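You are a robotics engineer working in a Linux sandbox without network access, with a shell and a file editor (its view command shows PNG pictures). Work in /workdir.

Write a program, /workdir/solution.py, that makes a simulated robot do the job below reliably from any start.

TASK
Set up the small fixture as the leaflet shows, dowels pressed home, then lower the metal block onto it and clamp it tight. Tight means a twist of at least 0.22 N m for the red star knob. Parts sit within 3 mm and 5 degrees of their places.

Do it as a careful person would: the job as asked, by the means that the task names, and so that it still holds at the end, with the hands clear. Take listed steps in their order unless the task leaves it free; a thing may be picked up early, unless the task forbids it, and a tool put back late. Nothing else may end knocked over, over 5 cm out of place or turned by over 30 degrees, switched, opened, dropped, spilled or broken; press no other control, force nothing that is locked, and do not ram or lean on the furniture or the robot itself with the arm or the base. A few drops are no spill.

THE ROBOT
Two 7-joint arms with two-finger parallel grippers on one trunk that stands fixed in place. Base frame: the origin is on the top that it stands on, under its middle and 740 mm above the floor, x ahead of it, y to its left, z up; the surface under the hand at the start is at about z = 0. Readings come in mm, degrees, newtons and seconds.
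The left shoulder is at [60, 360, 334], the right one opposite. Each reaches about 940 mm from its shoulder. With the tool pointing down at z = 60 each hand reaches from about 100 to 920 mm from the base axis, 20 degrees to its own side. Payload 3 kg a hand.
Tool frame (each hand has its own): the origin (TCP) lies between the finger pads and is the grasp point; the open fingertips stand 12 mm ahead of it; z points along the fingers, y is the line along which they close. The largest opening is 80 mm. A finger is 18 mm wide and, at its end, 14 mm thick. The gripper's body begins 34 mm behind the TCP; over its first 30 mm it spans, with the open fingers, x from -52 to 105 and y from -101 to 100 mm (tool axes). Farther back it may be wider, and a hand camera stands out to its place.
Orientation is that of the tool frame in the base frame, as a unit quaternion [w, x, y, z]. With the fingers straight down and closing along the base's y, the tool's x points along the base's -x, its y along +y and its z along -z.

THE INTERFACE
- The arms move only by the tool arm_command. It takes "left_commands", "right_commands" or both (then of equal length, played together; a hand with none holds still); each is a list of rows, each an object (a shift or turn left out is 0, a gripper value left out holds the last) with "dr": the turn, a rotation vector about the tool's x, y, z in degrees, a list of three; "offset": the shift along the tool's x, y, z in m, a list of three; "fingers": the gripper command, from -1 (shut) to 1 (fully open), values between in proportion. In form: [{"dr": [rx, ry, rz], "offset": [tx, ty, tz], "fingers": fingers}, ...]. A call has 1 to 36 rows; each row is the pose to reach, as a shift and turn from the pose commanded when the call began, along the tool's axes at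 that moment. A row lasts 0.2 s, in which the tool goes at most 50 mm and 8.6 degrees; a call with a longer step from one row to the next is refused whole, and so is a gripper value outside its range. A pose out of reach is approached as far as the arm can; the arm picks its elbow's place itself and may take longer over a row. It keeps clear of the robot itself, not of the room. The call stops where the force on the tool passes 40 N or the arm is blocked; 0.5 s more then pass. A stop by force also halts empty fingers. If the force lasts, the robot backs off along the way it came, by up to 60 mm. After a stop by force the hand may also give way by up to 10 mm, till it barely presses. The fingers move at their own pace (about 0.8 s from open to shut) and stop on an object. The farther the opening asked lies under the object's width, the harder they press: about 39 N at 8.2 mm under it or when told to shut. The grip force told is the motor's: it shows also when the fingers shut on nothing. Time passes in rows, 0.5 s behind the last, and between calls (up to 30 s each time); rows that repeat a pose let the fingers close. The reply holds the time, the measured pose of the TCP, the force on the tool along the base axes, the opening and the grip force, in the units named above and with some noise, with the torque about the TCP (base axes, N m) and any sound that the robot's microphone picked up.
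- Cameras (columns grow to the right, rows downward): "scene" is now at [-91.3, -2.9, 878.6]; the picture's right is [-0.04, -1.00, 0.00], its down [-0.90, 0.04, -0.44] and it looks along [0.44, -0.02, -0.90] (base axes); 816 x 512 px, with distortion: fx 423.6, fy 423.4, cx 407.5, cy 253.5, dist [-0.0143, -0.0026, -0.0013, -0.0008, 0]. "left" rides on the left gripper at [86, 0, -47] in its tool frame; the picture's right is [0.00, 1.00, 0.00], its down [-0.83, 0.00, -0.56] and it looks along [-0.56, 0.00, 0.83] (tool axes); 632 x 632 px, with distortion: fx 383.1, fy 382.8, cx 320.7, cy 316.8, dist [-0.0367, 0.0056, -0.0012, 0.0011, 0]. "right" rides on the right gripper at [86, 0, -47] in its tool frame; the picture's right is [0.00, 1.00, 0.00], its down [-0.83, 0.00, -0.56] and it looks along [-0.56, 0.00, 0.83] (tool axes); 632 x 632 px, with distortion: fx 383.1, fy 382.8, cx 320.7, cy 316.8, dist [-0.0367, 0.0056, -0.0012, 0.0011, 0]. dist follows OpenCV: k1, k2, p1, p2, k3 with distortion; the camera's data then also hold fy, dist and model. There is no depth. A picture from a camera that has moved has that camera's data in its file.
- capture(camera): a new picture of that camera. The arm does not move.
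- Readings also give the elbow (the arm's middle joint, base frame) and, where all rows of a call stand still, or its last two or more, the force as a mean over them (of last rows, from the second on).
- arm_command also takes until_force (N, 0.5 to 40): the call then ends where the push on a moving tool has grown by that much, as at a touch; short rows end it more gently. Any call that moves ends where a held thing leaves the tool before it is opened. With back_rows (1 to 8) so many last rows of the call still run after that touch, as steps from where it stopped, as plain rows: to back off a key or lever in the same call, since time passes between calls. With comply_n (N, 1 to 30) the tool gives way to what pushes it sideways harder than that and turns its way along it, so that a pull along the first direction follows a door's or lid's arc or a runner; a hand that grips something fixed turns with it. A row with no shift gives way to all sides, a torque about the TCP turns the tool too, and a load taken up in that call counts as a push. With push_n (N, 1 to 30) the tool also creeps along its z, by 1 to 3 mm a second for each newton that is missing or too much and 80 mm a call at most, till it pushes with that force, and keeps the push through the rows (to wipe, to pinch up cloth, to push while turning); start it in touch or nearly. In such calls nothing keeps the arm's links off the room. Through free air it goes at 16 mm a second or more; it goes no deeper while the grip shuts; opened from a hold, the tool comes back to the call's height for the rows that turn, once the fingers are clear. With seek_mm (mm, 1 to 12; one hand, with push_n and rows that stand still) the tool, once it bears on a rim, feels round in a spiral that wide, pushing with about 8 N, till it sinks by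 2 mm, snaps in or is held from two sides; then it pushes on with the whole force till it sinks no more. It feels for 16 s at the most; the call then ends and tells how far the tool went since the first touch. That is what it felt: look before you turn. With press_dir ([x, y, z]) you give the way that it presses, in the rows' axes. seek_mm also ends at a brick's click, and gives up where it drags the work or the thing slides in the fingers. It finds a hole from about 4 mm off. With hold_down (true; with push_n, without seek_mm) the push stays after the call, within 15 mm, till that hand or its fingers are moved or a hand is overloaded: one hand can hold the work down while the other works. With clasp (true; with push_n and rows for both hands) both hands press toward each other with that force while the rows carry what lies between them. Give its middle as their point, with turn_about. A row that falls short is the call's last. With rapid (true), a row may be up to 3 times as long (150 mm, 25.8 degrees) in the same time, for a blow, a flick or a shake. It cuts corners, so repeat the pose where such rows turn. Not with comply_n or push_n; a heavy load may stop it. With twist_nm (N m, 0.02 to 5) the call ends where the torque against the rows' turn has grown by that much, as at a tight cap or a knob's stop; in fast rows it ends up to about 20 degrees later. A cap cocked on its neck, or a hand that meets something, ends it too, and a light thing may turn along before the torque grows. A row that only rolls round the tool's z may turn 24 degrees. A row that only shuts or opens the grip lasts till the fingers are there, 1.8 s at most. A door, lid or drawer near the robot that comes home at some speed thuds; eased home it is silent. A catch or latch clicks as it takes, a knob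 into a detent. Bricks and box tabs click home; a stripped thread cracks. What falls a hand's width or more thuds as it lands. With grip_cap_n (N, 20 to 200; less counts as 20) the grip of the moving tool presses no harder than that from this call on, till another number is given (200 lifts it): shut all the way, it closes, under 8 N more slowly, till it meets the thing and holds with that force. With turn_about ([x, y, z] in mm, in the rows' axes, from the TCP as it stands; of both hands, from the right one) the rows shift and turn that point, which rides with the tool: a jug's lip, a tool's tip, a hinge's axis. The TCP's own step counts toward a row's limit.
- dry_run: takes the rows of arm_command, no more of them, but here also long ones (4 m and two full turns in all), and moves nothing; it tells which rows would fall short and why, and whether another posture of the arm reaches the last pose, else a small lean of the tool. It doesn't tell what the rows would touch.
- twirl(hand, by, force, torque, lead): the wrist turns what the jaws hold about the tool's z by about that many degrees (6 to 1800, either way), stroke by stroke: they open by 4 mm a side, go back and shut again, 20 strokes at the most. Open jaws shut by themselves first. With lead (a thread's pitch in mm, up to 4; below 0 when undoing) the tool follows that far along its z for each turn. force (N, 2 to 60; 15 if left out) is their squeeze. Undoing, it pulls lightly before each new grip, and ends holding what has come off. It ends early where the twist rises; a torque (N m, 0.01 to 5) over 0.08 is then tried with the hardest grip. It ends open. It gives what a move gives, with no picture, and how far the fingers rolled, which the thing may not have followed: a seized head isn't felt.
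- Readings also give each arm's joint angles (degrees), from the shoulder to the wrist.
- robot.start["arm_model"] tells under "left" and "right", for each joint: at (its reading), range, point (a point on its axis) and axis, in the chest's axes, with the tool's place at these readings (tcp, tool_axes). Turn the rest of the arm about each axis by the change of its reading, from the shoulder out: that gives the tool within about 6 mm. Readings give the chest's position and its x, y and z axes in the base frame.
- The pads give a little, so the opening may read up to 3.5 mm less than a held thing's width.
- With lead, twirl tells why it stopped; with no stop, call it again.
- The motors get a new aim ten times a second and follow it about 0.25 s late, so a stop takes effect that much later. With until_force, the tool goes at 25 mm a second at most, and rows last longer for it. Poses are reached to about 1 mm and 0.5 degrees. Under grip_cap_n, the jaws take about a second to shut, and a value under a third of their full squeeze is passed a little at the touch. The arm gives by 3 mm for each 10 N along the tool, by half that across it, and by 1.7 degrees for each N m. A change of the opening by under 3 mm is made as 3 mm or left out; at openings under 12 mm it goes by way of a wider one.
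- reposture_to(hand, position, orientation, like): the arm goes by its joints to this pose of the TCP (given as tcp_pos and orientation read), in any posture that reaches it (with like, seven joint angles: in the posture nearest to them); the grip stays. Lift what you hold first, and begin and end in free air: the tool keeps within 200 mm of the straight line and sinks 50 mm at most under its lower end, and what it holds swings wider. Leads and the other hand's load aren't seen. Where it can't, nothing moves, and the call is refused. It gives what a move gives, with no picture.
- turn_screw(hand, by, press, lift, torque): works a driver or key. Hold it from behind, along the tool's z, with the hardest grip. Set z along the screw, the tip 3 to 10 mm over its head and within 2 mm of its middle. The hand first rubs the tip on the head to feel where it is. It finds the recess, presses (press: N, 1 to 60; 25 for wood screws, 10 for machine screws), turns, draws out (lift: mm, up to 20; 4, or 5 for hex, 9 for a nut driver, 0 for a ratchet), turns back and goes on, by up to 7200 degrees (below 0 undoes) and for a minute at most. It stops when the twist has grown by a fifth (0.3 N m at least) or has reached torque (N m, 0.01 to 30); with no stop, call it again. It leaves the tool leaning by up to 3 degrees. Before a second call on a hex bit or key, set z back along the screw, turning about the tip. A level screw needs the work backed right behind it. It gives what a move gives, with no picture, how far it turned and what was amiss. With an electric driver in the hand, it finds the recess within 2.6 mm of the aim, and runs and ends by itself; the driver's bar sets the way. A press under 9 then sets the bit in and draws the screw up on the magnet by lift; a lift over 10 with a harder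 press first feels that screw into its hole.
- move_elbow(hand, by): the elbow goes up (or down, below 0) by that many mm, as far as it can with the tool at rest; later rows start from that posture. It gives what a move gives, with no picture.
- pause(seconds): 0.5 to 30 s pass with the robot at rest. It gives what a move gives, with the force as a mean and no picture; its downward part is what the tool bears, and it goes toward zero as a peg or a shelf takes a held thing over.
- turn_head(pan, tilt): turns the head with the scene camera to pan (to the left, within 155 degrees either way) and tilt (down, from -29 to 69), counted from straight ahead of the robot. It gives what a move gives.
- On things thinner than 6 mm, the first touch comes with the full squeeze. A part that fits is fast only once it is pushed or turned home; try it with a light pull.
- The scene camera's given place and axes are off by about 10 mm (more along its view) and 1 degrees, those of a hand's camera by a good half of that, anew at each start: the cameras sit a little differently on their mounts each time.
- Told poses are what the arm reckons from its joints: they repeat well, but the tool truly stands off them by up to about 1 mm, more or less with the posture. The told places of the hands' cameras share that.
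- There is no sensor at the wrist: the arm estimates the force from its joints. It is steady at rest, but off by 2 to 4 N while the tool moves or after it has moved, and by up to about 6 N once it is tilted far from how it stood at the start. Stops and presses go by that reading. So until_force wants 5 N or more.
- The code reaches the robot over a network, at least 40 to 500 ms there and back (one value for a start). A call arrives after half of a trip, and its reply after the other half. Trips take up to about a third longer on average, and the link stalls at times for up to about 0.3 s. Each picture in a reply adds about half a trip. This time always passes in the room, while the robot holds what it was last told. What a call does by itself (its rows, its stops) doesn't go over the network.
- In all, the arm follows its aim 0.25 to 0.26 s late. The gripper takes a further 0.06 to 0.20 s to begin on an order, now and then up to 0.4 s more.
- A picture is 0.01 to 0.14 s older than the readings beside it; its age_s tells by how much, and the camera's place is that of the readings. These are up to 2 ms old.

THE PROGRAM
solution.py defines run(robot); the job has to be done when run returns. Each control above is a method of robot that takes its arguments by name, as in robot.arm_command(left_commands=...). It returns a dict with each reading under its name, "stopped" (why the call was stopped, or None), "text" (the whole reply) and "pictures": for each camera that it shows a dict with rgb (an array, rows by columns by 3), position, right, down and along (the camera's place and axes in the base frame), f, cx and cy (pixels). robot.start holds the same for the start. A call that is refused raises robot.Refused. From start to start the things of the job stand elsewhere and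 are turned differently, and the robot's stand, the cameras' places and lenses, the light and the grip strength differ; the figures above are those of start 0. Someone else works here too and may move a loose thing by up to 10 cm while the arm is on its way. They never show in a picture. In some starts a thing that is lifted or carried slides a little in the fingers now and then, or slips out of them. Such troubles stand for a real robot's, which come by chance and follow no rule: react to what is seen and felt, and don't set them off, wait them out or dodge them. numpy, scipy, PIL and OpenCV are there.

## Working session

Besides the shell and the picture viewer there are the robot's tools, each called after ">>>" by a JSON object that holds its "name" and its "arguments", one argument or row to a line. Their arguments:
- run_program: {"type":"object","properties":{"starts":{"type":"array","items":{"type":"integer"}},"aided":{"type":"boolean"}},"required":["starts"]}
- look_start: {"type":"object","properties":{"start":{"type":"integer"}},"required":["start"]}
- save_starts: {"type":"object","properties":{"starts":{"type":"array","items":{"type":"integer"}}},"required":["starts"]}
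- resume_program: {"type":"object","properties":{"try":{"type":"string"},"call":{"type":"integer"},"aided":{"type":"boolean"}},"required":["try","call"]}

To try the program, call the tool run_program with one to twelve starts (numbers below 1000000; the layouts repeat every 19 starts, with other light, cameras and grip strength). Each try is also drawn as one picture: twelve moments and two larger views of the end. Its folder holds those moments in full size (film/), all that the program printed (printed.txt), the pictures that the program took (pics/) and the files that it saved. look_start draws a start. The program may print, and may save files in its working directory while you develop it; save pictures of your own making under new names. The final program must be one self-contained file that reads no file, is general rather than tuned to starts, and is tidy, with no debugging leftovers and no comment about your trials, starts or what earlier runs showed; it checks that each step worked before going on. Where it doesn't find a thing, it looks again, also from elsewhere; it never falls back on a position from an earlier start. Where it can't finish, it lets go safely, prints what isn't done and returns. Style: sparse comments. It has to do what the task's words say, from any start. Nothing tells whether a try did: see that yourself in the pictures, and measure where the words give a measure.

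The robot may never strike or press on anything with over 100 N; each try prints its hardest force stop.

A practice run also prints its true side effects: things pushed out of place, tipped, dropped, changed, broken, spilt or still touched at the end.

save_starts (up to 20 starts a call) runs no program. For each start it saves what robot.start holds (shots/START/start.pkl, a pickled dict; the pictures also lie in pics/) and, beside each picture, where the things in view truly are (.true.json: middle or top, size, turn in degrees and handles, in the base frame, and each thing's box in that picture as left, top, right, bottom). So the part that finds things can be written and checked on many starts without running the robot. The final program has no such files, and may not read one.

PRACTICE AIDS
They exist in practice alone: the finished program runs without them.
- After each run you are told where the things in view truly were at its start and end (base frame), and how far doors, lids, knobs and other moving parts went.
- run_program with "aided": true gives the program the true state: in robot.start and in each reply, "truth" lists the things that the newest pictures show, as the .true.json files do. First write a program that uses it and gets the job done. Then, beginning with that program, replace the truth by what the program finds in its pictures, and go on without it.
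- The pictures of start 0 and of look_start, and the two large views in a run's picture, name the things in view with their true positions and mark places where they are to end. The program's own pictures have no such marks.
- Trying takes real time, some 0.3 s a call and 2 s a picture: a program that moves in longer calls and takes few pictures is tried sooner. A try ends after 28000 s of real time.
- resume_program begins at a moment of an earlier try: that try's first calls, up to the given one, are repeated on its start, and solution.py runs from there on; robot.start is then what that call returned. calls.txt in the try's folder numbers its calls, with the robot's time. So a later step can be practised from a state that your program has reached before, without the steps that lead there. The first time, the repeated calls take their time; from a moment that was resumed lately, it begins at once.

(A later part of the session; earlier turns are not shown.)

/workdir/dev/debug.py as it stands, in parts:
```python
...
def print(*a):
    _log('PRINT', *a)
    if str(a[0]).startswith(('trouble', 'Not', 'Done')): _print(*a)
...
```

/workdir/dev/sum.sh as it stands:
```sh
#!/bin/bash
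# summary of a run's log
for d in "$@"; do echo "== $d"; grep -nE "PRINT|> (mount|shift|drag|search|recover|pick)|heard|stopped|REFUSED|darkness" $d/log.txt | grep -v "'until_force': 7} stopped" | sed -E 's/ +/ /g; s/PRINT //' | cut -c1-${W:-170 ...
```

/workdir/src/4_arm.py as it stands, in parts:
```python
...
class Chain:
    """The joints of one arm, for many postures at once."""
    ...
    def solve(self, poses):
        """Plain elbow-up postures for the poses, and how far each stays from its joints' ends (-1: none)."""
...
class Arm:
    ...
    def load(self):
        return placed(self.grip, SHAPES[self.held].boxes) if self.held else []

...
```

```bash
cd /workdir && cat dev/debug.py dev/ov.py dev/listtruth.py; python3 dev/listtruth.py; ls runs dev
```

```text
import pickle, time, functools
np.set_printoptions(suppress=True, precision=1, linewidth=200)
NAMES = {'pallet plate': 'plate', 'metal block': 'block', 'clamp strap': 'strap', 'thin dowel': 'thin', 'thick dowel': 'thick',
         'red star knob': 'knob', 'leaflet': 'leaflet', 'dowel holder': 'holder'}
DBG = dict(n=0, depth=0, job=None, stack=[], calls=0, clock=0)
_LOG = open('log.txt', 'w'); _print = print
def _log(*a): _print(' ' * DBG['depth'], *a, file=_LOG, flush=True)
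def print(*a):
    _log('PRINT', *a)
    if str(a[0]).startswith(('trouble', 'Not', 'Done')): _print(*a)
def _short(x):
    if isinstance(x, Arm): return x.side
    if isinstance(x, np.ndarray) and x.shape == (4, 4): return f'<{x[:3, 3]} y{heading(x):.1f}>'
    if isinstance(x, tuple): return '(' + ', '.join(_short(y) for y in x) + ')'
    return str(x)[:40] if isinstance(x, (str, int, float, bool, type(None), np.floating)) else type(x).__name__
class _Robot:
    def __init__(s, r): s.r = r; s.start = r.start; s.Refused = r.Refused
    def __getattr__(s, k):
        f = getattr(s.r, k)
        def g(**kw):
            DBG['calls'] += 1
            try: r = f(**kw)
            except s.Refused as e: _log('REFUSED', k, e); raise
            DBG['clock'] = r.get('clock', DBG['clock'])
            if k == 'dry_run':
                if 'fall short' in r['text']: _log('dry_run:', r['text'][:200].replace('\n', ' '))
            elif k == 'capture':
                DBG['n'] += 1; cam = kw['camera']; job = DBG['job']; arm = next((a for a in job.arms if a.side == cam), None)
                tag = [t for t in DBG['stack'] if t not in ('look_at',)][-1:]
                d = dict(pic=r['pictures'][cam], truth=r.get('truth'), things=dict(job.things), members=dict(job.members), shift=job.scene_shift)
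                if arm: d.update(mount=arm.mount, tool=arm.pose, opening=arm.opening, fixture=arm.fixture, held=arm.held, grip=arm.grip)
                pickle.dump(d, open(f"{DBG['n']:03d}_{cam[0]}_{''.join(tag)}.pkl", 'wb'))
                t = [(t['centre'], t['yaw'], t['tilt']) for t in r.get('truth') or [] if NAMES.get(t['name']) == DBG.get('part')]
                _log(f"pic {DBG['n']:03d} {cam} #{DBG['calls']}", *t)
            else:
                h = kw.get('hand') or ('left' if 'left_commands' in kw else 'right')
                extra = [l for l in r['text'].split('\n') if not l.startswith(('left_', 'right_', 'chest', 'head', 'clock', 'left joints', 'right joints', 'stops so far'))]
                _log(f"#{DBG['calls']} t{DBG['clock']:.0f} {k[:6]} {h[0]}", np.array(r[h + '_tcp_pos']), 'f', np.array(r[h + '_contact_force']), 'o', r[h + '_gripper_width'],
                     {a: b for a, b in kw.items() if not a.endswith('commands') and a not in ('hand', 'position', 'orientation', 'like')} or '', ' | '.join(extra)[:330].replace('; the commanded pose now lies on the row\'s line, as far along as the tool got', '').replace('the force on the tool changed by as much as was asked', 'TOUCH'))
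            return r
        return g
def _trace(cls, names):
    for n in names.split():
        if not hasattr(cls, n): continue
        def wrap_(f, n=n):
            def g(self, *a, **k):
                if n == 'mount':
                    DBG['part'] = a[0]
                    state = dict(things=self.things, members=self.members, scene_shift=self.scene_shift, arms=[(x.mount, x.fixture) for x in self.arms], start={k: v for k, v in self.robot.start.items() if k != 'pictures'})
                    pickle.dump(state, open(f"state_{a[0]}_{DBG['calls']}.st", 'wb'))
                _log('>', n, *map(_short, a[:3])); DBG['depth'] += 1; DBG['stack'].append(n)
                try:
                    r = f(self, *a, **k)
                    if r is not None and n not in ('look_at', 'go_to_best'): _log('=', r if n == 'survey' else _short(r))
                    if n == 'calibrate': _log(untwist(a[0].fixture), untwist(a[0].mount))
                    if n == 'inspect': _log(_short(self.things[a[0]]))
                    if n in ('pick', 'watch'): _log('grip', a[0].grip[:3, 3], a[0].grip[:3, 2] * 100)
                    return r
                finally: DBG['depth'] -= 1; DBG['stack'].pop()
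            return g
        setattr(cls, n, wrap_(getattr(cls, n)))
_trace(Job, 'survey search calibrate inspect bring shift drag pick put_down let_go watch lower press mount recover tighten confirm')
_fit = fit
def fit(view, members, T, *a, **k):
    U, q = _fit(view, members, T, *a, **k)
    if DBG['stack'] and (DBG['stack'][-1] in ('pick',) or DBG['stack'][-1] == 'watch' and 'fixture' in members):
        _log('fit', '+'.join(members), U[:3, 3] - T[:3, 3], untwist(inv(T) @ U)[3:], 'q %.2f' % q, 'at', U[:3, 3])
    return U, q
_ff = Finder.facing_front
def _ff2(self, T):
    r = _ff(self, T); _log('darkness', getattr(self, 'darkness', 0) * 10); return r
Finder.facing_front = _ff2
_init = Job.__init__
def _init2(self, robot):
    DBG['job'] = self; _init(self, _Robot(robot))
Job.__init__ = _init2

_work = Job.work
def _work2(self):
    if self.robot.start['clock'] < 1: return _work(self)
    path = open('/workdir/dev/resume.txt').read().strip()
    st = pickle.load(open(path, 'rb'))
    self.things, self.members, self.scene_shift = st['things'], st['members'], st['scene_shift']
    for a, (m, f) in zip(self.arms, st['arms']): a.mount, a.fixture = m, f
    self.calibrate = lambda arm: None
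    first = path.split('state_')[1].split('_')[0]
    global STEPS
    STEPS = STEPS[STEPS.index(first):]
    _work(self)
Job.work = _work2
import sys, pickle, glob
sys.path.insert(0, '/workdir/dev')
import numpy as np, cv2
G = {}
exec('\n'.join(open(f).read() for f in sorted(glob.glob('/workdir/src/[1-9]_*.py'))), G)
globals().update({k: v for k, v in G.items() if not k.startswith('__')})
np.set_printoptions(suppress=True, precision=2, linewidth=200)
def load(run, n):
    f, = glob.glob(f'/workdir/runs/{run}*/{n:03d}_*.pkl')
    d = pickle.load(open(f, 'rb'))
    if 'tool' in d: v = View(d['pic'], d['mount'], placed(d['tool'], PALM[:1] + finger_boxes(d['opening'])))
    else: v = View(d['pic']); v.pose = shifted(v.pose, d['shift'])
    return d, v
def draw(d, v, groups, centre=None, half=100, size=500, gamma=0.7):
    img = (255 * (d['pic']['rgb'] / 255.) ** gamma).astype(np.uint8)
    c = np.array(img.shape[1::-1]) / 2 if centre is None else v.project(centre)
    s = size / (2 * half)
    M = np.array([[s, 0, size / 2 - s * c[0]], [0, s, size / 2 - s * c[1]]])
    out = cv2.warpAffine(img, M, (size, size), flags=cv2.INTER_CUBIC)
    for members, T, col in groups:
        e = visible_edges(v, members, T, [])
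        for p in v.project(apply(T, e[:, :3])) @ M[:, :2].T + M[:, 2]:
            cv2.circle(out, tuple(np.round(p).astype(int)), 1, col, -1)
    return out
def save(ims, cols=3, name='/workdir/dev/a.png'):
    ims = ims + [np.zeros_like(ims[0])] * (-len(ims) % cols)
    cv2.imwrite(name, np.vstack([np.hstack(ims[i:i + cols]) for i in range(0, len(ims), cols)])[..., ::-1])
import json,glob,pickle
T={}
for s in range(19):
    th={}
    for c in ['scene','left','right']:
        for t in json.load(open(f'shots/{s}/pics/000_{c}.true.json'))['things']:
            th.setdefault(t['name'],t)
    T[s]=th
names=sorted({n for s in T for n in T[s]})
for n in names:
    print(n)
    for s in T:
        t=T[s].get(n)
        print('  ',s, None if t is None else (t['centre'],t['size'],t['yaw'],t['tilt'],{k:v for k,v in t.items() if k not in('name','centre','size','yaw','tilt','box','foot_top_z')}))
for s in range(19):
    d=pickle.load(open(f'shots/{s}/start.pkl','rb'))
    print(s,d['left_tcp_pos'],d['right_tcp_pos'],d['head pan, tilt'],d['pictures']['scene']['position'],d['chest position'])
clamp strap
   0 ([477.0, 22.0, 6.0], [24.0, 98.0, 12.0], -171.0, 0, {})
   1 ([394.0, -452.0, 6.0], [24.0, 98.0, 12.0], 107.0, 0, {})
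   2 ([179.0, -253.0, 6.0], [24.0, 98.0, 12.0], 63.0, 0, {})
   3 ([231.0, -277.0, 6.0], [24.0, 98.0, 12.0], 8.0, 0, {})
   4 ([397.0, -311.0, 6.0], [24.0, 98.0, 12.0], 20.0, 0, {})
   5 ([432.0, -319.0, 6.0], [24.0, 98.0, 12.0], -139.0, 0, {})
   6 ([343.0, -392.0, 6.0], [24.0, 98.0, 12.0], -141.0, 0, {})
   7 ([409.0, -387.0, 6.0], [24.0, 98.0, 12.0], -65.0, 0, {})
   8 ([390.0, -306.0, 6.0], [24.0, 98.0, 12.0], -46.0, 0, {})
   9 ([445.0, -322.0, 6.0], [24.0, 98.0, 12.0], -162.0, 0, {})
   10 ([344.0, -240.0, 6.0], [24.0, 98.0, 12.0], -97.0, 0, {})
   11 ([352.0, -403.0, 6.0], [24.0, 98.0, 12.0], 81.0, 0, {})
   12 ([232.0, -290.0, 6.0], [24.0, 98.0, 12.0], -124.0, 0, {})
   13 ([289.0, -302.0, 6.0], [24.0, 98.0, 12.0], 9.0, 0, {})
   14 ([198.0, -56.0, 6.0], [24.0, 98.0, 12.0], 142.0, 0, {})
   15 ([263.0, -259.0, 6.0], [24.0, 98.0, 12.0], 111.0, 0, {})
   16 ([392.0, -323.0, 6.0], [24.0, 98.0, 12.0], 27.0, 0, {})
   17 ([275.0, -396.0, 6.0], [24.0, 98.0, 12.0], 41.0, 0, {})
   18 ([337.0, -166.0, 6.0], [24.0, 98.0, 12.0], -147.0, 0, {})
dowel holder
   0 ([415.0, 220.0, 8.0], [110.0, 44.0, 16.0], -90.0, 0, {})
   1 ([415.0, 170.0, 8.0], [110.0, 44.0, 16.0], -90.0, 0, {})
   2 ([415.0, 270.0, 8.0], [110.0, 44.0, 16.0], -90.0, 0, {})
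   3 ([415.0, 70.0, 8.0], [110.0, 44.0, 16.0], -90.0, 0, {})
   4 ([365.0, 220.0, 8.0], [110.0, 44.0, 16.0], -90.0, 0, {})
   5 ([415.0, 120.0, 8.0], [110.0, 44.0, 16.0], -90.0, 0, {})
   6 ([365.0, 220.0, 8.0], [110.0, 44.0, 16.0], -90.0, 0, {})
   7 ([415.0, 170.0, 8.0], [110.0, 44.0, 16.0], -90.0, 0, {})
   8 ([415.0, 170.0, 8.0], [110.0, 44.0, 16.0], -90.0, 0, {})
   9 ([415.0, 270.0, 8.0], [110.0, 44.0, 16.0], -90.0, 0, {})
   10 None
   11 ([415.0, 120.0, 8.0], [110.0, 44.0, 16.0], -90.0, 0, {})
   12 ([365.0, 120.0, 8.0], [110.0, 44.0, 16.0], -90.0, 0, {})
   13 ([315.0, 120.0, 8.0], [110.0, 44.0, 16.0], -90.0, 0, {})
   14 ([415.0, 170.0, 8.0], [110.0, 44.0, 16.0], -90.0, 0, {})
   15 ([415.0, 270.0, 8.0], [110.0, 44.0, 16.0], -90.0, 0, {})
   16 ([415.0, 270.0, 8.0], [110.0, 44.0, 16.0], -90.0, 0, {})
   17 ([415.0, 170.0, 8.0], [110.0, 44.0, 16.0], -90.0, 0, {})
   18 ([415.0, 270.0, 8.0], [110.0, 44.0, 16.0], -90.0, 0, {})
leaflet
   0 ([621.0, -71.0, 133.0], [420.0, 193.0, 265.0], -88.0, 0, {})
   1 ([587.0, -14.0, 133.0], [420.0, 193.0, 265.0], -93.0, 0, {})
   2 ([623.0, -6.0, 133.0], [420.0, 193.0, 265.0], -88.0, 0, {})
   3 ([587.0, -58.0, 133.0], [420.0, 193.0, 265.0], -81.0, 0, {})
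   4 ([553.0, -61.0, 133.0], [420.0, 193.0, 265.0], -87.0, 0, {})
   5 ([626.0, -42.0, 133.0], [420.0, 193.0, 265.0], -88.0, 0, {})
   6 ([549.0, -34.0, 133.0], [420.0, 193.0, 265.0], -97.0, 0, {})
   7 ([584.0, -116.0, 133.0], [420.0, 193.0, 265.0], -95.0, 0, {})
   8 ([631.0, -35.0, 133.0], [420.0, 193.0, 265.0], -90.0, 0, {})
   9 ([604.0, 91.0, 133.0], [420.0, 193.0, 265.0], -86.0, 0, {})
   10 ([515.0, 89.0, 133.0], [420.0, 193.0, 265.0], -90.0, 0, {})
   11 ([612.0, -82.0, 133.0], [420.0, 193.0, 265.0], -92.0, 0, {})
   12 ([567.0, -114.0, 133.0], [420.0, 193.0, 265.0], -90.0, 0, {})
   13 ([524.0, -100.0, 133.0], [420.0, 193.0, 265.0], -90.0, 0, {})
   14 ([581.0, -57.0, 133.0], [420.0, 193.0, 265.0], -92.0, 0, {})
   15 ([597.0, 53.0, 133.0], [420.0, 193.0, 265.0], -90.0, 0, {})
   16 ([630.0, 44.0, 133.0], [420.0, 193.0, 265.0], -90.0, 0, {})
   17 ([623.0, -94.0, 133.0], [420.0, 193.0, 265.0], -92.0, 0, {})
   18 ([580.0, 190.0, 133.0], [420.0, 193.0, 265.0], -98.0, 0, {})
metal block
   0 ([273.0, -206.0, 29.0], [104.0, 56.0, 58.0], -56.0, 0, {})
   1 ([256.0, -305.0, 29.0], [104.0, 56.0, 58.0], 151.0, 0, {})
   2 ([147.0, -57.0, 29.0], [104.0, 56.0, 58.0], 180.0, 0, {})
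   3 ([339.0, -334.0, 29.0], [104.0, 56.0, 58.0], 104.0, 0, {})
   4 ([267.0, -259.0, 29.0], [104.0, 56.0, 58.0], -42.0, 0, {})
   5 ([168.0, -106.0, 29.0], [104.0, 56.0, 58.0], 160.0, 0, {})
   6 ([205.0, -197.0, 29.0], [104.0, 56.0, 58.0], -11.0, 0, {})
   7 ([198.0, -63.0, 29.0], [104.0, 56.0, 58.0], 104.0, 0, {})
   8 ([237.0, -273.0, 29.0], [104.0, 56.0, 58.0], 59.0, 0, {})
   9 ([124.0, -136.0, 29.0], [104.0, 56.0, 58.0], 171.0, 0, {})
   10 ([83.0, -196.0, 29.0], [104.0, 56.0, 58.0], -130.0, 0, {})
   11 ([219.0, -314.0, 29.0], [104.0, 56.0, 58.0], -59.0, 0, {})
   12 ([397.0, -334.0, 29.0], [104.0, 56.0, 58.0], -43.0, 0, {})
   13 ([452.0, -390.0, 29.0], [104.0, 56.0, 58.0], -89.0, 0, {})
   14 ([382.0, -243.0, 29.0], [104.0, 56.0, 58.0], 126.0, 0, {})
   15 ([180.0, -50.0, 29.0], [104.0, 56.0, 58.0], 62.0, 0, {})
   16 ([237.0, -141.0, 29.0], [104.0, 56.0, 58.0], 10.0, 0, {})
   17 ([207.0, -205.0, 29.0], [104.0, 56.0, 58.0], 65.0, 0, {})
   18 ([301.0, -301.0, 29.0], [104.0, 56.0, 58.0], -138.0, 0, {})
pallet plate
   0 ([294.0, 360.0, 9.0], [158.0, 56.0, 18.0], 144.0, 0, {})
   1 ([191.0, 182.0, 9.0], [158.0, 56.0, 18.0], 170.0, 0, {})
   2 ([245.0, 259.0, 9.0], [158.0, 56.0, 18.0], 41.0, 0, {})
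   3 ([293.0, 187.0, 9.0], [158.0, 56.0, 18.0], 180.0, 0, {})
   4 ([149.0, 163.0, 9.0], [158.0, 56.0, 18.0], -87.0, 0, {})
   5 ([377.0, 263.0, 9.0], [158.0, 56.0, 18.0], 164.0, 0, {})
   6 ([76.0, 140.0, 9.0], [158.0, 56.0, 18.0], -46.0, 0, {})
   7 ([224.0, 247.0, 9.0], [158.0, 56.0, 18.0], 134.0, 0, {})
   8 ([254.0, 324.0, 9.0], [158.0, 56.0, 18.0], -164.0, 0, {})
   9 ([124.0, 135.0, 9.0], [158.0, 56.0, 18.0], -158.0, 0, {})
   10 ([180.0, 201.0, 9.0], [158.0, 56.0, 18.0], 161.0, 0, {})
   11 ([155.0, 179.0, 9.0], [158.0, 56.0, 18.0], -104.0, 0, {})
   12 ([127.0, 173.0, 9.0], [158.0, 56.0, 18.0], 113.0, 0, {})
   13 ([160.0, 114.0, 9.0], [158.0, 56.0, 18.0], 64.0, 0, {})
   14 ([173.0, 216.0, 9.0], [158.0, 56.0, 18.0], 151.0, 0, {})
   15 ([294.0, 336.0, 9.0], [158.0, 56.0, 18.0], -85.0, 0, {})
   16 ([240.0, 300.0, 9.0], [158.0, 56.0, 18.0], 124.0, 0, {})
   17 ([178.0, 44.0, 9.0], [158.0, 56.0, 18.0], -101.0, 0, {})
   18 ([254.0, 244.0, 9.0], [158.0, 56.0, 18.0], 136.0, 0, {})
red star knob
   0 ([366.0, -382.0, 12.0], [38.0, 37.0, 23.0], 69.0, 0, {})
   1 ([602.0, -300.0, 12.0], [38.0, 37.0, 23.0], 88.0, 0, {})
   2 ([405.0, -249.0, 12.0], [38.0, 37.0, 23.0], 110.0, 0, {})
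   3 None
   4 ([206.0, -114.0, 12.0], [38.0, 37.0, 23.0], -63.0, 0, {})
   5 ([459.0, -512.0, 12.0], [38.0, 37.0, 23.0], -117.0, 0, {})
   6 ([375.0, -202.0, 12.0], [38.0, 37.0, 23.0], -110.0, 0, {})
   7 ([299.0, -225.0, 12.0], [38.0, 37.0, 23.0], 30.0, 0, {})
   8 ([496.0, -272.0, 12.0], [38.0, 37.0, 23.0], 96.0, 0, {})
   9 ([264.0, -212.0, 12.0], [38.0, 37.0, 23.0], 113.0, 0, {})
   10 ([444.0, -191.0, 12.0], [38.0, 37.0, 23.0], -41.0, 0, {})
   11 ([559.0, -439.0, 12.0], [38.0, 37.0, 23.0], -4.0, 0, {})
   12 ([250.0, -482.0, 12.0], [38.0, 37.0, 23.0], 168.0, 0, {})
   13 None
   14 ([189.0, -286.0, 12.0], [38.0, 37.0, 23.0], 168.0, 0, {})
   15 ([433.0, -175.0, 12.0], [38.0, 37.0, 23.0], -29.0, 0, {})
   16 ([362.0, -119.0, 12.0], [38.0, 37.0, 23.0], 143.0, 0, {})
   17 ([473.0, -155.0, 12.0], [38.0, 37.0, 23.0], 91.0, 0, {})
   18 ([257.0, -102.0, 12.0], [38.0, 37.0, 23.0], -45.0, 0, {})
thick dowel
   0 ([354.0, 168.0, 8.0], [16.0, 16.0, 28.0], -37.0, 90, {})
   1 ([384.0, 78.0, 8.0], [16.0, 16.0, 28.0], -137.0, 90, {})
   2 ([168.0, 54.0, 8.0], [16.0, 16.0, 28.0], -172.0, 90, {})
   3 ([315.0, 24.0, 8.0], [16.0, 16.0, 28.0], 113.0, 90, {})
   4 ([306.0, 195.0, 8.0], [16.0, 16.0, 28.0], 6.0, 90, {})
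   5 ([175.0, 56.0, 8.0], [16.0, 16.0, 28.0], 23.0, 90, {})
   6 ([210.0, -104.0, 8.0], [16.0, 16.0, 28.0], 30.0, 90, {})
   7 ([312.0, 120.0, 8.0], [16.0, 16.0, 28.0], 20.0, 90, {})
   8 ([349.0, 117.0, 8.0], [16.0, 16.0, 28.0], 151.0, 90, {})
   9 ([287.0, 338.0, 8.0], [16.0, 16.0, 28.0], 83.0, 90, {})
   10 ([295.0, 190.0, 8.0], [16.0, 16.0, 28.0], 59.0, 90, {})
   11 ([476.0, 53.0, 8.0], [16.0, 16.0, 28.0], 0.0, 90, {})
   12 ([304.0, 74.0, 8.0], [16.0, 16.0, 28.0], -41.0, 90, {})
   13 ([374.0, -55.0, 8.0], [16.0, 16.0, 28.0], 22.0, 90, {})
   14 ([238.0, 67.0, 8.0], [16.0, 16.0, 28.0], -176.0, 90, {})
   15 ([226.0, 80.0, 8.0], [16.0, 16.0, 28.0], -90.0, 90, {})
   16 ([469.0, 20.0, 8.0], [16.0, 16.0, 28.0], -48.0, 90, {})
   17 ([556.0, 199.0, 8.0], [16.0, 16.0, 28.0], 32.0, 90, {})
   18 ([377.0, 187.0, 8.0], [16.0, 16.0, 28.0], 28.0, 90, {})
thin dowel
   0 ([211.0, 139.0, 6.0], [12.0, 12.0, 28.0], 12.0, 90, {})
   1 ([354.0, 129.0, 6.0], [12.0, 12.0, 28.0], 161.0, 90, {})
   2 ([301.0, 420.0, 6.0], [12.0, 12.0, 28.0], 106.0, 90, {})
   3 ([220.0, 1.0, 6.0], [12.0, 12.0, 28.0], 38.0, 90, {})
   4 ([262.0, 160.0, 6.0], [12.0, 12.0, 28.0], 25.0, 90, {})
   5 ([231.0, 18.0, 6.0], [12.0, 12.0, 28.0], -175.0, 90, {})
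   6 ([298.0, 193.0, 6.0], [12.0, 12.0, 28.0], -25.0, 90, {})
   7 ([488.0, 181.0, 6.0], [12.0, 12.0, 28.0], 111.0, 90, {})
   8 ([389.0, 305.0, 6.0], [12.0, 12.0, 28.0], -118.0, 90, {})
   9 ([442.0, 173.0, 6.0], [12.0, 12.0, 28.0], 157.0, 90, {})
   10 ([312.0, 399.0, 6.0], [12.0, 12.0, 28.0], -95.0, 90, {})
   11 ([478.0, -48.0, 6.0], [12.0, 12.0, 28.0], 128.0, 90, {})
   12 ([169.0, -112.0, 6.0], [12.0, 12.0, 28.0], 163.0, 90, {})
   13 ([359.0, 199.0, 6.0], [12.0, 12.0, 28.0], 75.0, 90, {})
   14 ([437.0, 64.0, 6.0], [12.0, 12.0, 28.0], 162.0, 90, {})
   15 ([396.0, 384.0, 6.0], [12.0, 12.0, 28.0], 58.0, 90, {})
   16 ([324.0, 181.0, 6.0], [12.0, 12.0, 28.0], 21.0, 90, {})
   17 ([495.0, 132.0, 6.0], [12.0, 12.0, 28.0], 82.0, 90, {})
   18 ([187.0, 65.0, 6.0], [12.0, 12.0, 28.0], 0.0, 90, {})
0 [448.8, 367.4, 343.7] [603.0, -77.0, 319.2] [-2.4, 63.9] [-91.3  -2.9 878.6] [0.1, 0.3, 334.1]
1 [480.5, 66.7, 403.7] [462.4, -315.5, 316.5] [-12.5, 63.9] [-92.8 -14.9 878.7] [0.0, 0.0, 333.9]
2 [519.4, 354.9, 387.5] [589.2, -121.3, 328.6] [6.6, 67.3] [-96.8   7.3 874.7] [0.1, -0.1, 334.2]
3 [550.7, 111.3, 310.6] [532.9, -376.9, 415.8] [-30.6, 68.8] [-107.2  -31.3  873.1] [-0.1, -0.0, 334.1]
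4 [485.3, 290.4, 381.3] [620.5, -288.2, 326.1] [-5.2, 67.4] [-96.8  -5.7 874.6] [0.2, 0.1, 334.0]
5 [510.4, 215.5, 311.7] [534.7, -223.7, 404.5] [-9.8, 64.4] [-93.  -11.6 878.1] [0.0, 0.0, 334.0]
6 [531.5, 69.6, 391.2] [410.3, -323.4, 355.5] [-13.4, 70.9] [-103.6  -13.4  870.8] [-0.0, 0.2, 333.9]
7 [558.7, 217.7, 320.6] [636.2, -254.6, 329.0] [2.6, 64.5] [-92.2   3.  877.9] [-0.1, 0.1, 333.8]
8 [562.7, 289.0, 344.5] [488.0, -180.9, 369.6] [8.5, 63.3] [-91.2  10.3 879.3] [-0.1, 0.0, 334.0]
9 [451.6, 301.8, 351.0] [505.9, -123.0, 392.2] [-6.4, 65.3] [-93.8  -7.5 877. ] [-0.2, -0.1, 333.9]
10 [564.1, 362.3, 413.9] [573.0, -359.6, 389.3] [-1.6, 67.5] [-96.8  -1.8 874.5] [0.1, 0.0, 334.1]
11 [660.7, 153.9, 380.7] [438.3, -333.0, 348.2] [-4.5, 64.7] [-92.7  -5.3 877.7] [-0.0, 0.1, 333.9]
12 [513.6, 117.6, 340.6] [588.2, -296.6, 412.6] [-5.2, 65.7] [-94.2  -6.  876.5] [-0.1, -0.0, 334.2]
13 [483.3, 40.8, 409.5] [457.7, -322.0, 318.3] [-14.0, 65.5] [-95.7 -16.1 876.8] [0.0, 0.1, 334.0]
14 [522.4, 371.9, 365.4] [665.4, -191.6, 318.6] [-4.7, 66.9] [-95.9  -5.4 875.2] [-0.2, 0.1, 333.9]
15 [507.9, 272.3, 407.9] [532.7, -120.2, 340.7] [-1.0, 65.9] [-94.3  -1.2 876.3] [0.0, -0.0, 334.0]
16 [611.3, 325.8, 399.2] [597.6, -280.5, 413.1] [-5.7, 65.4] [-93.9  -6.6 876.9] [-0.1, -0.3, 333.9]
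17 [655.7, 183.6, 348.1] [446.4, -270.0, 319.5] [-9.9, 64.8] [-93.6 -11.6 877.6] [-0.0, -0.0, 333.9]
18 [528.6, 423.6, 319.4] [640.0, -139.8, 373.1] [-5.0, 65.9] [-94.5  -5.8 876.3] [0.0, -0.1, 333.8]
dev:
a.png
b.png
ba.py
ba2.py
ba3.py
ba_005_start0.pkl
ba_005_start2.pkl
base0.py
c.png
debug.py
exp1.py
exp2.py
exp2a.py
exp4.py
exp_common.py
geo.py
kin.py
lib.py
listtruth.py
m0.png
m12.png
m16.png
m4.png
m8.png
mk.sh
mont.py
ov.py
resume.txt
sum.sh
t1.py
t10.py
t11.py
t12.py
t13.py
t14.py
t15.py
t16.py
t17.py
t18.py
t19.py
t2.py
t3.py
t4.py
t5.py
t6.py
t7.py
t8.py
t9.py
vis.py

runs:
002_start1
003_start0
004_start0
005_start0
005_start2
006_start0
007_start8
008_start8
009_start8
010_start1
011_start8
012_start8
013_start8
014_start8
015_start0
015_start1
015_start2
015_start3
016_start1
017_start0
018_start1
018_start2
018_start3
018_start4
018_start5
018_start6
019_start3
```

View /workdir/start0/pics/000_scene.png

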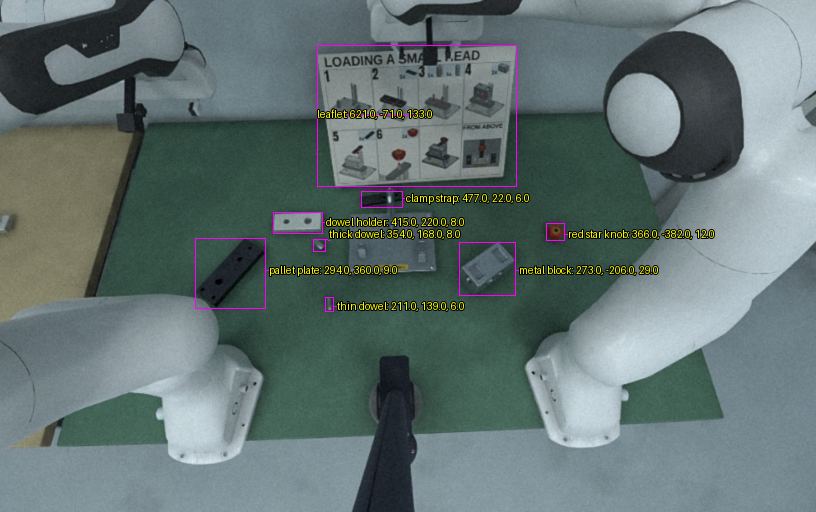

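```bash
cd /workdir && W=200 dev/sum.sh runs/018_start1 runs/018_start2 | head -120; ls runs/018_start2 | head -50; cat runs/018_start2/printed.txt | tail -20
```

```text
== runs/018_start1
31: > mount plate
42: > pick right plate <[190. 180.7 9.2] y-100.6>
60: watch 0.92
68: short -0.3
75: check plate [-0.3 0.2 0.5] 0.1 0.95
76: > mount thin
88: > pick right thin <[353.7 129.4 6. ] y71.6>
108: watch 0.9
116: short 1.0
123: check thin [-0.2 -0.7 -0.7] 1.0 0.68
141: #123 t251 arm_co l [325.7 -15.5 94.2] f [-0.4 0.7 18. ] o 0.0 heard: snap
146: > mount thick
161: > pick left thick <[382.8 77.5 8. ] y40.5>
180: watch 0.69
188: short 1.6
195: check thick [ 0.1 0.1 -3.4] 0.2 0.62
200: check thick [-1.1 0.4 2.8] 0.2 0.83
201: trouble: the thick is not at its place
202: > recover
204: > mount thick
221: > search thick
236: > search thick
244: trouble: no hand can get there
245: > recover
246: > mount thick
254: trouble: no hand can get there
255: > recover
256: > mount thick
262: trouble: no hand can get there
263: > recover
== runs/018_start2
30: > mount plate
41: > pick left plate <[245.2 259.1 9.1] y131.5>
59: watch 0.93
66: #66 t123 arm_co l [324.9 25.3 66.9] f [-0.2 -0.9 -3.4] o 55.9 {'until_force': 10} stopped in row 12 (left hand): TOUCH
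67: short -0.7
74: check plate [-0.2 -0.2 -0.2] 0.3 0.96
75: > mount thin
87: > pick left thin <[301.6 418.9 6. ] y6.9>
105: watch 0.98
112: #96 t173 arm_co l [327.3 92.8 87.7] f [-2. 0.4 -2.3] o 10.0 {'until_force': 8} stopped in row 8 (left hand): TOUCH
113: short 2.0
120: check thin [ 0.1 0.3 -0.2] 0.8 0.77
136: #117 t216 arm_co r [323.5 81.5 95. ] f [-0.5 -0.6 16.9] o 0.0 heard: snap
142: > mount thick
155: > shift thick list
156: > pick right thick <[167.4 53.9 8. ] y174.9>
189: > pick right thick <[159. 114.8 8. ] y-4.2>
200: #171 t330 arm_co r [168.6 114.4 41.3] f [ 1.4 1.2 -1. ] o 0.0 stopped in row 6 (right hand): the held thing left the tool; the commanded pose is now the measured one
201: trouble: the thick was not lifted
202: > recover
204: > mount thick
217: > pick right thick <[162. 97. 8.] y-17.0>
232: #195 t375 arm_co r [175.9 91.4 121.6] f [-0.5 0.5 -0.2] o 0.0 stopped in row 4 (right hand): the held thing left the tool; the commanded pose is now the measured one
233: trouble: the right arm was stopped on its way: stopped in row 4 (right hand): the held thing left the tool; the commanded pose is now the measured one
234: > recover
236: > mount thick
250: > shift thick list
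251: > pick right thick <[181.9 93.3 8. ] y-0.5>
283: > pick right thick <[158.7 114.4 8. ] y3.3>
301: watch 0.89
309: short 1.6
316: check thick [0.2 0.4 0. ] 1.2 0.64
335: #275 t531 arm_co r [324.9 14.2 94.9] f [ 0.6 -0.3 16.3] o 0.0 heard: snap
341: > mount block
353: darkness [0.3 0.2 0.3 0.1]
357: > pick right block <[147. -55.7 28.8] y-89.8>
373: #307 t607 arm_co r [210. -22.3 190.6] f [-0.5 0.2 1.3] o 3.4 heard: thud | stopped in row 9 (right hand): the held thing left the tool; the commanded pose is now the measured one
374: trouble: the right arm was stopped on its way: stopped in row 9 (right hand): the held thing left the tool; the commanded pose is now the measured one
375: > recover
377: > mount block
389: darkness [ 0.1 -0.1 0. 0.6]
393: > pick left block <[188.1 -27.3 28.7] y59.4>
406: trouble: the block was not gripped well
407: > recover
409: > mount block
420: darkness [ 0.4 -0.3 0. 0.2]
424: > pick left block <[188.1 -27.1 28.7] y59.3>
436: trouble: the block was not gripped well
437: > recover
439: > mount block
450: darkness [ 0.2 -0.1 0. 0.6]
454: > pick left block <[187.9 -26.9 28.7] y59.5>
459: trouble: the block is no longer where it was
460: > recover
001_s_survey.pkl
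002_l_calibrate.pkl
003_l_calibrate.pkl
004_l_calibrate.pkl
005_l_calibrate.pkl
006_r_calibrate.pkl
007_r_calibrate.pkl
008_r_calibrate.pkl
009_r_calibrate.pkl
010_s_survey.pkl
011_l_inspect.pkl
012_l_pick.pkl
013_l_pick.pkl
014_l_watch.pkl
015_l_confirm.pkl
016_s_survey.pkl
017_l_inspect.pkl
018_l_pick.pkl
019_l_pick.pkl
020_l_watch.pkl
021_l_confirm.pkl
022_s_survey.pkl
023_r_inspect.pkl
024_r_pick.pkl
025_r_pick.pkl
026_s_survey.pkl
027_r_inspect.pkl
028_r_pick.pkl
029_r_pick.pkl
030_s_survey.pkl
031_r_inspect.pkl
032_r_pick.pkl
033_r_pick.pkl
034_s_survey.pkl
035_r_inspect.pkl
036_r_pick.pkl
037_r_pick.pkl
038_s_survey.pkl
039_r_inspect.pkl
040_r_pick.pkl
041_r_pick.pkl
042_r_watch.pkl
043_r_confirm.pkl
044_s_survey.pkl
045_l_inspect.pkl
046_r_pick.pkl
047_r_pick.pkl
048_s_survey.pkl
049_r_inspect.pkl
050_l_pick.pkl
trouble: the thick was not lifted
trouble: the right arm was stopped on its way: stopped in row 4 (right hand): the held thing left the tool; the commanded pose is now the measured one
trouble: the right arm was stopped on its way: stopped in row 9 (right hand): the held thing left the tool; the commanded pose is now the measured one
trouble: the block was not gripped well
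trouble: the block was not gripped well
trouble: the block is no longer where it was
```

```bash
cd /workdir && cat dev/exp4.py; cat runs/019_start3/printed.txt | head -60; cat runs/019_start3/log.txt | head -80 | cut -c1-220; python3 -c "
import pickle
d=pickle.load(open('shots/3/start.pkl','rb'))
print(d['arm_model']['right'])"
```

```text
import re, pickle
def run(robot):
    job = Job(robot)
    for a in job.arms: job.park(a)
    arm = job.arms[0]
    out = []
    for centre, bearings, r0 in (((60, -360), (15, 45, 75), 350), ((0, 0), (-60, -25, 0, 40), 260), ((60, 360), (-90, -45, 0), 400)):
        for b in bearings:
            u = np.array([np.cos(np.radians(b)), np.sin(np.radians(b)), 0])
            for pitch in (0, 40):
                for yaw in range(0, 360, 45):
                    line_ = [tool(np.r_[centre, 18] + u * r, yaw, pitch) for r in np.linspace(r0, r0 - 250, 26)]
                    there = arm.chain.sweep(arm.pose, raised(line_[0], 150))
                    there = [there[round(k)] for k in np.linspace(0, len(there) - 1, 11)[1:]]
                    try: text = robot.dry_run(left_commands=arm.rows(there + line_))['text'].split('\n')[0]
                    except robot.Refused as e: text = 'refused ' + str(e)
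                    out.append((centre, b, pitch, yaw, line_, text))
    pickle.dump((out, robot.start['arm_model'], robot.start['chest position']), open('scan.pkl', 'wb'))
{'at': [-0.54, -15.72, -1.39, 123.38, -0.41, 72.31, -1.75], 'range': [[-164.0, 164.0], [-99.0, 99.0], [-164.0, 164.0], [6.0, 174.0], [-164.0, 164.0], [-33.0, 179.0], [-209.0, 119.0]], 'point': [[60.0, -360.0, 0.0], [60.0, -360.0, 0.0], [-25.6, -359.2, 304.2], [53.8, -361.9, 326.6], [444.5, -374.5, 288.7], [444.5, -374.5, 288.7], [532.5, -377.2, 181.7]], 'axis': [[0.0, 0.0, 1.0], [0.0094, 1.0, 0.0], [-0.2709, 0.0026, 0.9626], [0.0328, 0.9994, 0.0066], [0.9524, -0.0292, -0.3034], [0.0306, 0.9995, -0.0002], [0.0006, -0.0002, -1.0]], 'slides': [False, False, False, False, False, False, False], 'tcp': [532.6, -377.2, 81.7], 'tool_axes': [[-1.0, 0.0001, -0.0006], [0.0001, 1.0, -0.0002], [0.0006, -0.0002, -1.0]]}cat: runs/019_start3/log.txt: No such file or directory
```

```bash
cd /workdir/dev && cat t19.py | head -40; python3 - <<'E'
import pickle,re,numpy as np
from ov import *
out,model,chest=pickle.load(open('/workdir/runs/019_start3/scan.pkl','rb'))
ch=Chain(model['left'],np.array(chest))
for centre,b,pitch,yaw,line_,text in out:
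    if centre==(60,360):
        _,play,_=ch.solve(line_)
        print(b,pitch,yaw,''.join('#' if p>2 else '.' for p in play),text[:230])
E
```

```text
from ov import *
import os
def face(d, v, T, o, u, w, hu, hw, s=4):
    a, b = np.meshgrid(np.arange(-hu * s, hu * s) / s, -np.arange(-hw * s, hw * s) / s)
    P = np.array(o) + a[..., None] * np.array(u) + b[..., None] * np.array(w)
    im = v.sample(v.project(apply(T, P)), d['pic']['rgb'].astype(np.float32))
    im = np.clip(im / np.percentile(im, 98) * 235, 0, 255).astype(np.uint8).copy()
    for k in range(-60, 61, 10):
        im[::4, int(np.clip((k + hu) * s, 0, im.shape[1] - 1))] = (255, 0, 0) if k else (0, 0, 255)
        if abs(k) < hw: im[int((hw - k) * s), ::4] = (255, 0, 0) if k else (0, 0, 255)
    return im
ims = []
hull = Shape(solid((28, 52, 29)), chamfered((28, 52, 29), 1.7)); SHAPES['b'] = hull
d, v = load('018_start2', 49)
best = None
for yaw in (59, 239):
    T0 = pose((188, -27, 28), yaw, 90)
    T, q = fit(v, alone('b'), T0, [8, 8, .2, .05, .05, 3]); e = apply(inv(T), v.eye); print(q, e)
    if e[2] < 0: ims += [face(d, v, T, (-28, 0, 0), (0, 1, 0), (0, 0, 1), 56, 32), face(d, v, T, (0, 0, -29), (0, 1, 0), (1, 0, 0), 56, 32)]
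for run, n in (('018_start2', 45), ('018_start4', 35), ('018_start5', 47)):
    d, v = load(run, n); d2, _ = load(run, n + 1); T = d2['things']['block']; e = apply(inv(T), v.eye); print(run, e)
    ims.append(face(d, v, T, (28 * np.sign(e[0]), 0, 0), (0, 1, 0), (0, 0, 1), 56, 32))
    if abs(e[1]) > 70: ims.append(face(d, v, T, (0, 52 * np.sign(e[1]), 0), (1, 0, 0), (0, 0, 1), 56, 32))
ks = []
for run in ('018_start4', '018_start5', '018_start6', '018_start2', '015_start0'):
    for f in sorted(glob.glob(f'/workdir/runs/{run}/*_[lr]_*.pkl')):
        d = pickle.load(open(f, 'rb')); c = [t['centre'] for t in d['truth'] if 'knob' in t['name']]
        if c and c[0][2] < 20:
            w = np.array(d['pic']['position']) - c[0]
            if angle_between(w, np.array([0, 0, 1])) > 50: ks.append((norm(w), run, int(os.path.basename(f)[:3]), c[0]))
for r, run, n, c in sorted(ks)[:3]:
    d, v = load(run, n); im = draw(d, v, [], c, 30 * 383 / r, 256, 0.6); ims.append(np.pad(im, ((0, 0), (0, 192), (0, 0))))
save(ims, 3)
-90 0 0 ############.............. left hand would fall short: row 11, 12, 13, 14, 15, 16, 17, 18, 19, 20, 21, 22, 23, 24, 25, 26, 27, 28, 29, 30, 31, 32, 33, 34, 35, 36 (row 11: the arm would meet the robot's body; short by 117.0 mm and 0.0 degrees; no clear postu
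-90 0 45 ###############........... left hand would fall short: row 10, 11, 12, 13, 14, 15, 16, 17, 18, 19, 20, 21, 22, 23, 24, 25, 26, 27, 28, 29, 30, 31, 32, 33, 34, 35, 36 (row 10: the arm would meet the robot's body; short by 47.0 mm and 5.0 degrees; no clear po
-90 0 90 ############.............. left hand would fall short: row 10, 11, 12, 13, 14, 15, 16, 17, 18, 19, 20, 21, 22, 23, 24, 25, 26, 27, 28, 29, 30, 31, 32, 33, 34, 35, 36 (row 10: the arm would meet the robot's body; short by 7.0 mm and 4.0 degrees; no clear pos
-90 0 135 ############.............. left hand would fall short: row 11, 12, 13, 14, 15, 16, 17, 18, 19, 20, 21, 22, 23, 24, 25, 26, 27, 28, 29, 30, 31, 32, 33, 34, 35, 36 (row 11: the arm would meet the robot's body; short by 115.0 mm and 0.0 degrees; no clear postu
-90 0 180 ############.............. left hand would fall short: row 11, 12, 13, 14, 15, 16, 17, 18, 19, 20, 21, 22, 23, 24, 25, 26, 27, 28, 29, 30, 31, 32, 33, 34, 35, 36 (row 11: the arm would meet the robot's body; short by 115.0 mm and 0.0 degrees; no clear postu
-90 0 225 ############.............. left hand would fall short: row 10, 11, 12, 13, 14, 15, 16, 17, 18, 19, 20, 21, 22, 23, 24, 25, 31, 32, 33, 34, 35, 36 (row 10: the arm would meet the robot's body; short by 18.0 mm and 5.0 degrees; no clear posture reaches the la
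-90 0 270 ############.............. left hand would fall short: row 11, 12, 13, 14, 15, 16, 17, 18, 19, 20, 21, 22, 23, 24, 25, 26, 27, 28, 29, 30, 31, 32, 33, 34, 35, 36 (row 11: the arm would meet the robot's body; short by 116.0 mm and 0.0 degrees; no clear postu
-90 0 315 ############.............. left hand would fall short: row 11, 12, 13, 14, 15, 16, 17, 18, 19, 20, 21, 22, 23, 24, 25, 26, 27, 28, 29, 30, 31, 32, 33, 34, 35, 36 (row 11: the arm would meet the robot's body; short by 141.0 mm and 0.0 degrees; no clear postu
-90 40 0 #######################... left hand would fall short: row 11, 12, 13, 14, 15, 16, 17, 18, 19, 20, 21, 22, 23, 24, 25, 26, 27, 28, 29, 30, 31, 32, 33, 34, 35, 36 (row 11: the arm would meet the robot's body; short by 42.0 mm and 0.0 degrees; no clear postur
-90 40 45 #################......... left hand would fall short: row 11, 12, 13, 14, 15, 16, 17, 18, 19, 20, 21, 22, 23, 24, 25, 26, 27, 28, 29, 30, 31, 32, 33, 34, 35, 36 (row 11: the arm would meet the robot's body; short by 108.0 mm and 0.0 degrees; no clear postu
-90 40 90 .......................... left hand would fall short: row 10, 11, 12, 13, 14, 15, 16, 17, 18, 19, 20, 21, 22, 23, 24, 25, 26, 27, 28, 29, 30, 31, 32, 33, 34, 35, 36 (row 10: the arm would meet the robot's body; short by 45.0 mm and 35.0 degrees; no clear p
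-90 40 135 #################......... left hand would fall short: row 9, 10, 11, 12, 13, 14, 15, 16, 17, 18, 19, 20, 21, 22, 23, 24, 25, 26, 27, 28, 29, 30, 31, 32, 33, 34, 35, 36 (row 9: the arm would meet the robot's body; short by 23.0 mm and 8.0 degrees; no clear 
-90 40 180 #######################... left hand would fall short: row 9, 10, 11, 12, 13, 14, 15, 16, 17, 18, 19, 20, 21, 22, 23, 24, 25, 26, 27, 28, 29, 30, 31, 32, 33, 34, 35, 36 (row 9: the arm would meet the robot's body; short by 34.0 mm and 9.0 degrees; no clear 
-90 40 225 ########################## left hand would fall short: row 10, 11, 12, 13, 14, 15, 16, 17, 18, 19, 20, 21, 22, 23, 24, 25, 26, 27, 28, 29, 30, 31, 32, 33, 34, 35, 36 (row 10: the arm would meet the robot's body; short by 47.0 mm and 13.0 degrees; no clear p
-90 40 270 ########################## left hand would fall short: row 10, 11, 12, 13, 14, 15, 16, 17, 18, 19, 20, 21, 22, 23, 24, 25, 26, 27, 28, 29, 30, 31, 32, 33, 34, 35, 36 (row 10: the arm would meet the other arm; short by 51.0 mm and 10.0 degrees; another postu
-90 40 315 ########################## left hand would fall short: row 14, 15, 16, 17, 18, 19, 20, 21, 22, 23, 24, 25, 26, 27, 28, 29, 30, 31, 32, 33, 34, 35, 36 (row 14: the arm would meet the robot's body; short by 9.0 mm and 0.0 degrees; another posture of the arm r
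-45 0 0 ############.............. left hand would fall short: row 34, 35, 36 (row 34: the arm would meet the robot's body; short by 9.0 mm and 0.0 degrees; no clear posture reaches the last pose from here; it does with the tool turned by [0.0, 30.0, 0.0] degrees a
-45 0 45 ############.............. left hand would fall short: row 31, 32, 33, 34, 35, 36 (row 31: the arm would meet the robot's body; short by 6.0 mm and 0.0 degrees; no clear posture reaches the last pose from here)
-45 0 90 ###############........... left hand would fall short: row 34, 35, 36 (row 34: the arm would meet the robot's body; short by 9.0 mm and 0.0 degrees; no clear posture reaches the last pose from here; it does with the tool turned by [21.0, 21.0, 0.0] degrees 
-45 0 135 ############.............. left hand would fall short: row 36 (row 36: the arm would meet the robot's body; short by 8.0 mm and 0.0 degrees; no clear posture reaches the last pose from here; it does with the tool turned by [0.0, 15.0, 0.0] degrees about the
-45 0 180 ############.............. left hand would fall short: row 35, 36 (row 35: the arm would meet the robot's body; short by 7.0 mm and 0.0 degrees; no clear posture reaches the last pose from here; it does with the tool turned by [0.0, 30.0, 0.0] degrees about
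-45 0 225 ############.............. left hand would fall short: row 31, 32, 33, 34, 35, 36 (row 31: the arm would meet the robot's body; short by 10.0 mm and 0.0 degrees; no clear posture reaches the last pose from here)
-45 0 270 ############.............. left hand would fall short: row 35, 36 (row 35: the arm would meet the robot's body; short by 9.0 mm and 0.0 degrees; no clear posture reaches the last pose from here; it does with the tool turned by [21.0, 21.0, 0.0] degrees abou
-45 0 315 ############.............. left hand would fall short: row 30, 31, 32, 33, 34, 35, 36 (row 30: the arm would meet the robot's body; short by 5.0 mm and 0.0 degrees; no clear posture reaches the last pose from here)
-45 40 0 ########################## every row is in reach
-45 40 45 #######################... left hand would fall short: row 31, 32, 33, 34, 35, 36 (row 31: the arm would meet the robot's body; short by 4.0 mm and 0.0 degrees; no clear posture reaches the last pose from here)
-45 40 90 #################......... left hand would fall short: row 28, 29, 30, 31, 32, 33, 34, 35, 36 (row 28: the arm would meet the robot's body; short by 9.0 mm and 0.0 degrees; no clear posture reaches the last pose from here)
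-45 40 135 .......................... left hand would fall short: row 16, 17, 18, 19, 20, 21, 22, 23, 24, 25, 26, 27, 28, 29, 30, 31, 32, 33, 34, 35, 36 (row 16: joint 5 at its end (1 is at the shoulder); short by 10.0 mm and 0.0 degrees; no clear posture reaches the 
-45 40 180 #################......... left hand would fall short: row 29, 30, 31, 32, 33, 34, 35, 36 (row 29: joint 4 at its end (1 is at the shoulder); short by 8.0 mm and 0.0 degrees; no clear posture reaches the last pose from here)
-45 40 225 #######################... left hand would fall short: row 31, 32, 33, 34, 35, 36 (row 31: the arm would meet the robot's body; short by 7.0 mm and 0.0 degrees; no clear posture reaches the last pose from here)
-45 40 270 ########################## every row is in reach
-45 40 315 ########################## every row is in reach
0 0 0 ############.............. left hand would fall short: row 31, 32, 33, 34, 35, 36 (row 31: joint 4, 6 at its end (1 is at the shoulder); short by 12.0 mm and 0.0 degrees; no clear posture reaches the last pose from here)
0 0 45 ############.............. left hand would fall short: row 35, 36 (row 35: the arm would meet the robot's body; short by 13.0 mm and 0.0 degrees; no clear posture reaches the last pose from here; it does with the tool turned by [0.0, 15.0, 0.0] degrees abou
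0 0 90 ############.............. left hand would fall short: row 32, 33, 34, 35, 36 (row 32: the arm would meet the robot's body; short by 13.0 mm and 0.0 degrees; no clear posture reaches the last pose from here)
0 0 135 ###############........... left hand would fall short: row 34, 35, 36 (row 34: the arm would meet the robot's body; short by 8.0 mm and 0.0 degrees; no clear posture reaches the last pose from here; it does with the tool turned by [0.0, 30.0, 0.0] degrees a
0 0 180 ############.............. left hand would fall short: row 36 (row 36: the arm would meet the robot's body; short by 5.0 mm and 0.0 degrees; no clear posture reaches the last pose from here; it does with the tool turned by [-11.0, 11.0, 0.0] degrees about t
0 0 225 ############.............. left hand would fall short: row 36 (row 36: the arm would meet the robot's body; short by 10.0 mm and 0.0 degrees; no clear posture reaches the last pose from here; it does with the tool turned by [-11.0, 11.0, 0.0] degrees about 
0 0 270 ############.............. left hand would fall short: row 31, 32, 33, 34, 35, 36 (row 31: the arm would meet the robot's body; short by 6.0 mm and 0.0 degrees; no clear posture reaches the last pose from here)
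0 0 315 ############.............. left hand would fall short: row 35, 36 (row 35: the arm would meet the robot's body; short by 10.0 mm and 0.0 degrees; no clear posture reaches the last pose from here; it does with the tool turned by [0.0, 30.0, 0.0] degrees abou
0 40 0 ########################## every row is in reach
0 40 45 ########################## every row is in reach
0 40 90 #######################... left hand would fall short: row 32, 33, 34, 35, 36 (row 32: the arm would meet the robot's body; short by 10.0 mm and 0.0 degrees; no clear posture reaches the last pose from here)
0 40 135 .......................... left hand would fall short: row 28, 29, 30, 31, 32, 33, 34, 35, 36 (row 28: the arm would meet the robot's body; short by 8.0 mm and 0.0 degrees; no clear posture reaches the last pose from here)
0 40 180 .......................... left hand would fall short: row 16, 17, 18, 19, 20, 21, 22, 23, 24, 25, 26, 27, 28, 29, 30, 31, 32, 33, 34, 35, 36 (row 16: joint 5 at its end (1 is at the shoulder); short by 10.0 mm and 0.0 degrees; no clear posture reaches the 
0 40 225 #################......... left hand would fall short: row 29, 30, 31, 32, 33, 34, 35, 36 (row 29: the arm would meet the robot's body; short by 4.0 mm and 0.0 degrees; no clear posture reaches the last pose from here)
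0 40 270 #######################... left hand would fall short: row 32, 33, 34, 35, 36 (row 32: the arm would meet the robot's body; short by 11.0 mm and 0.0 degrees; no clear posture reaches the last pose from here)
0 40 315 ########################## every row is in reach
```

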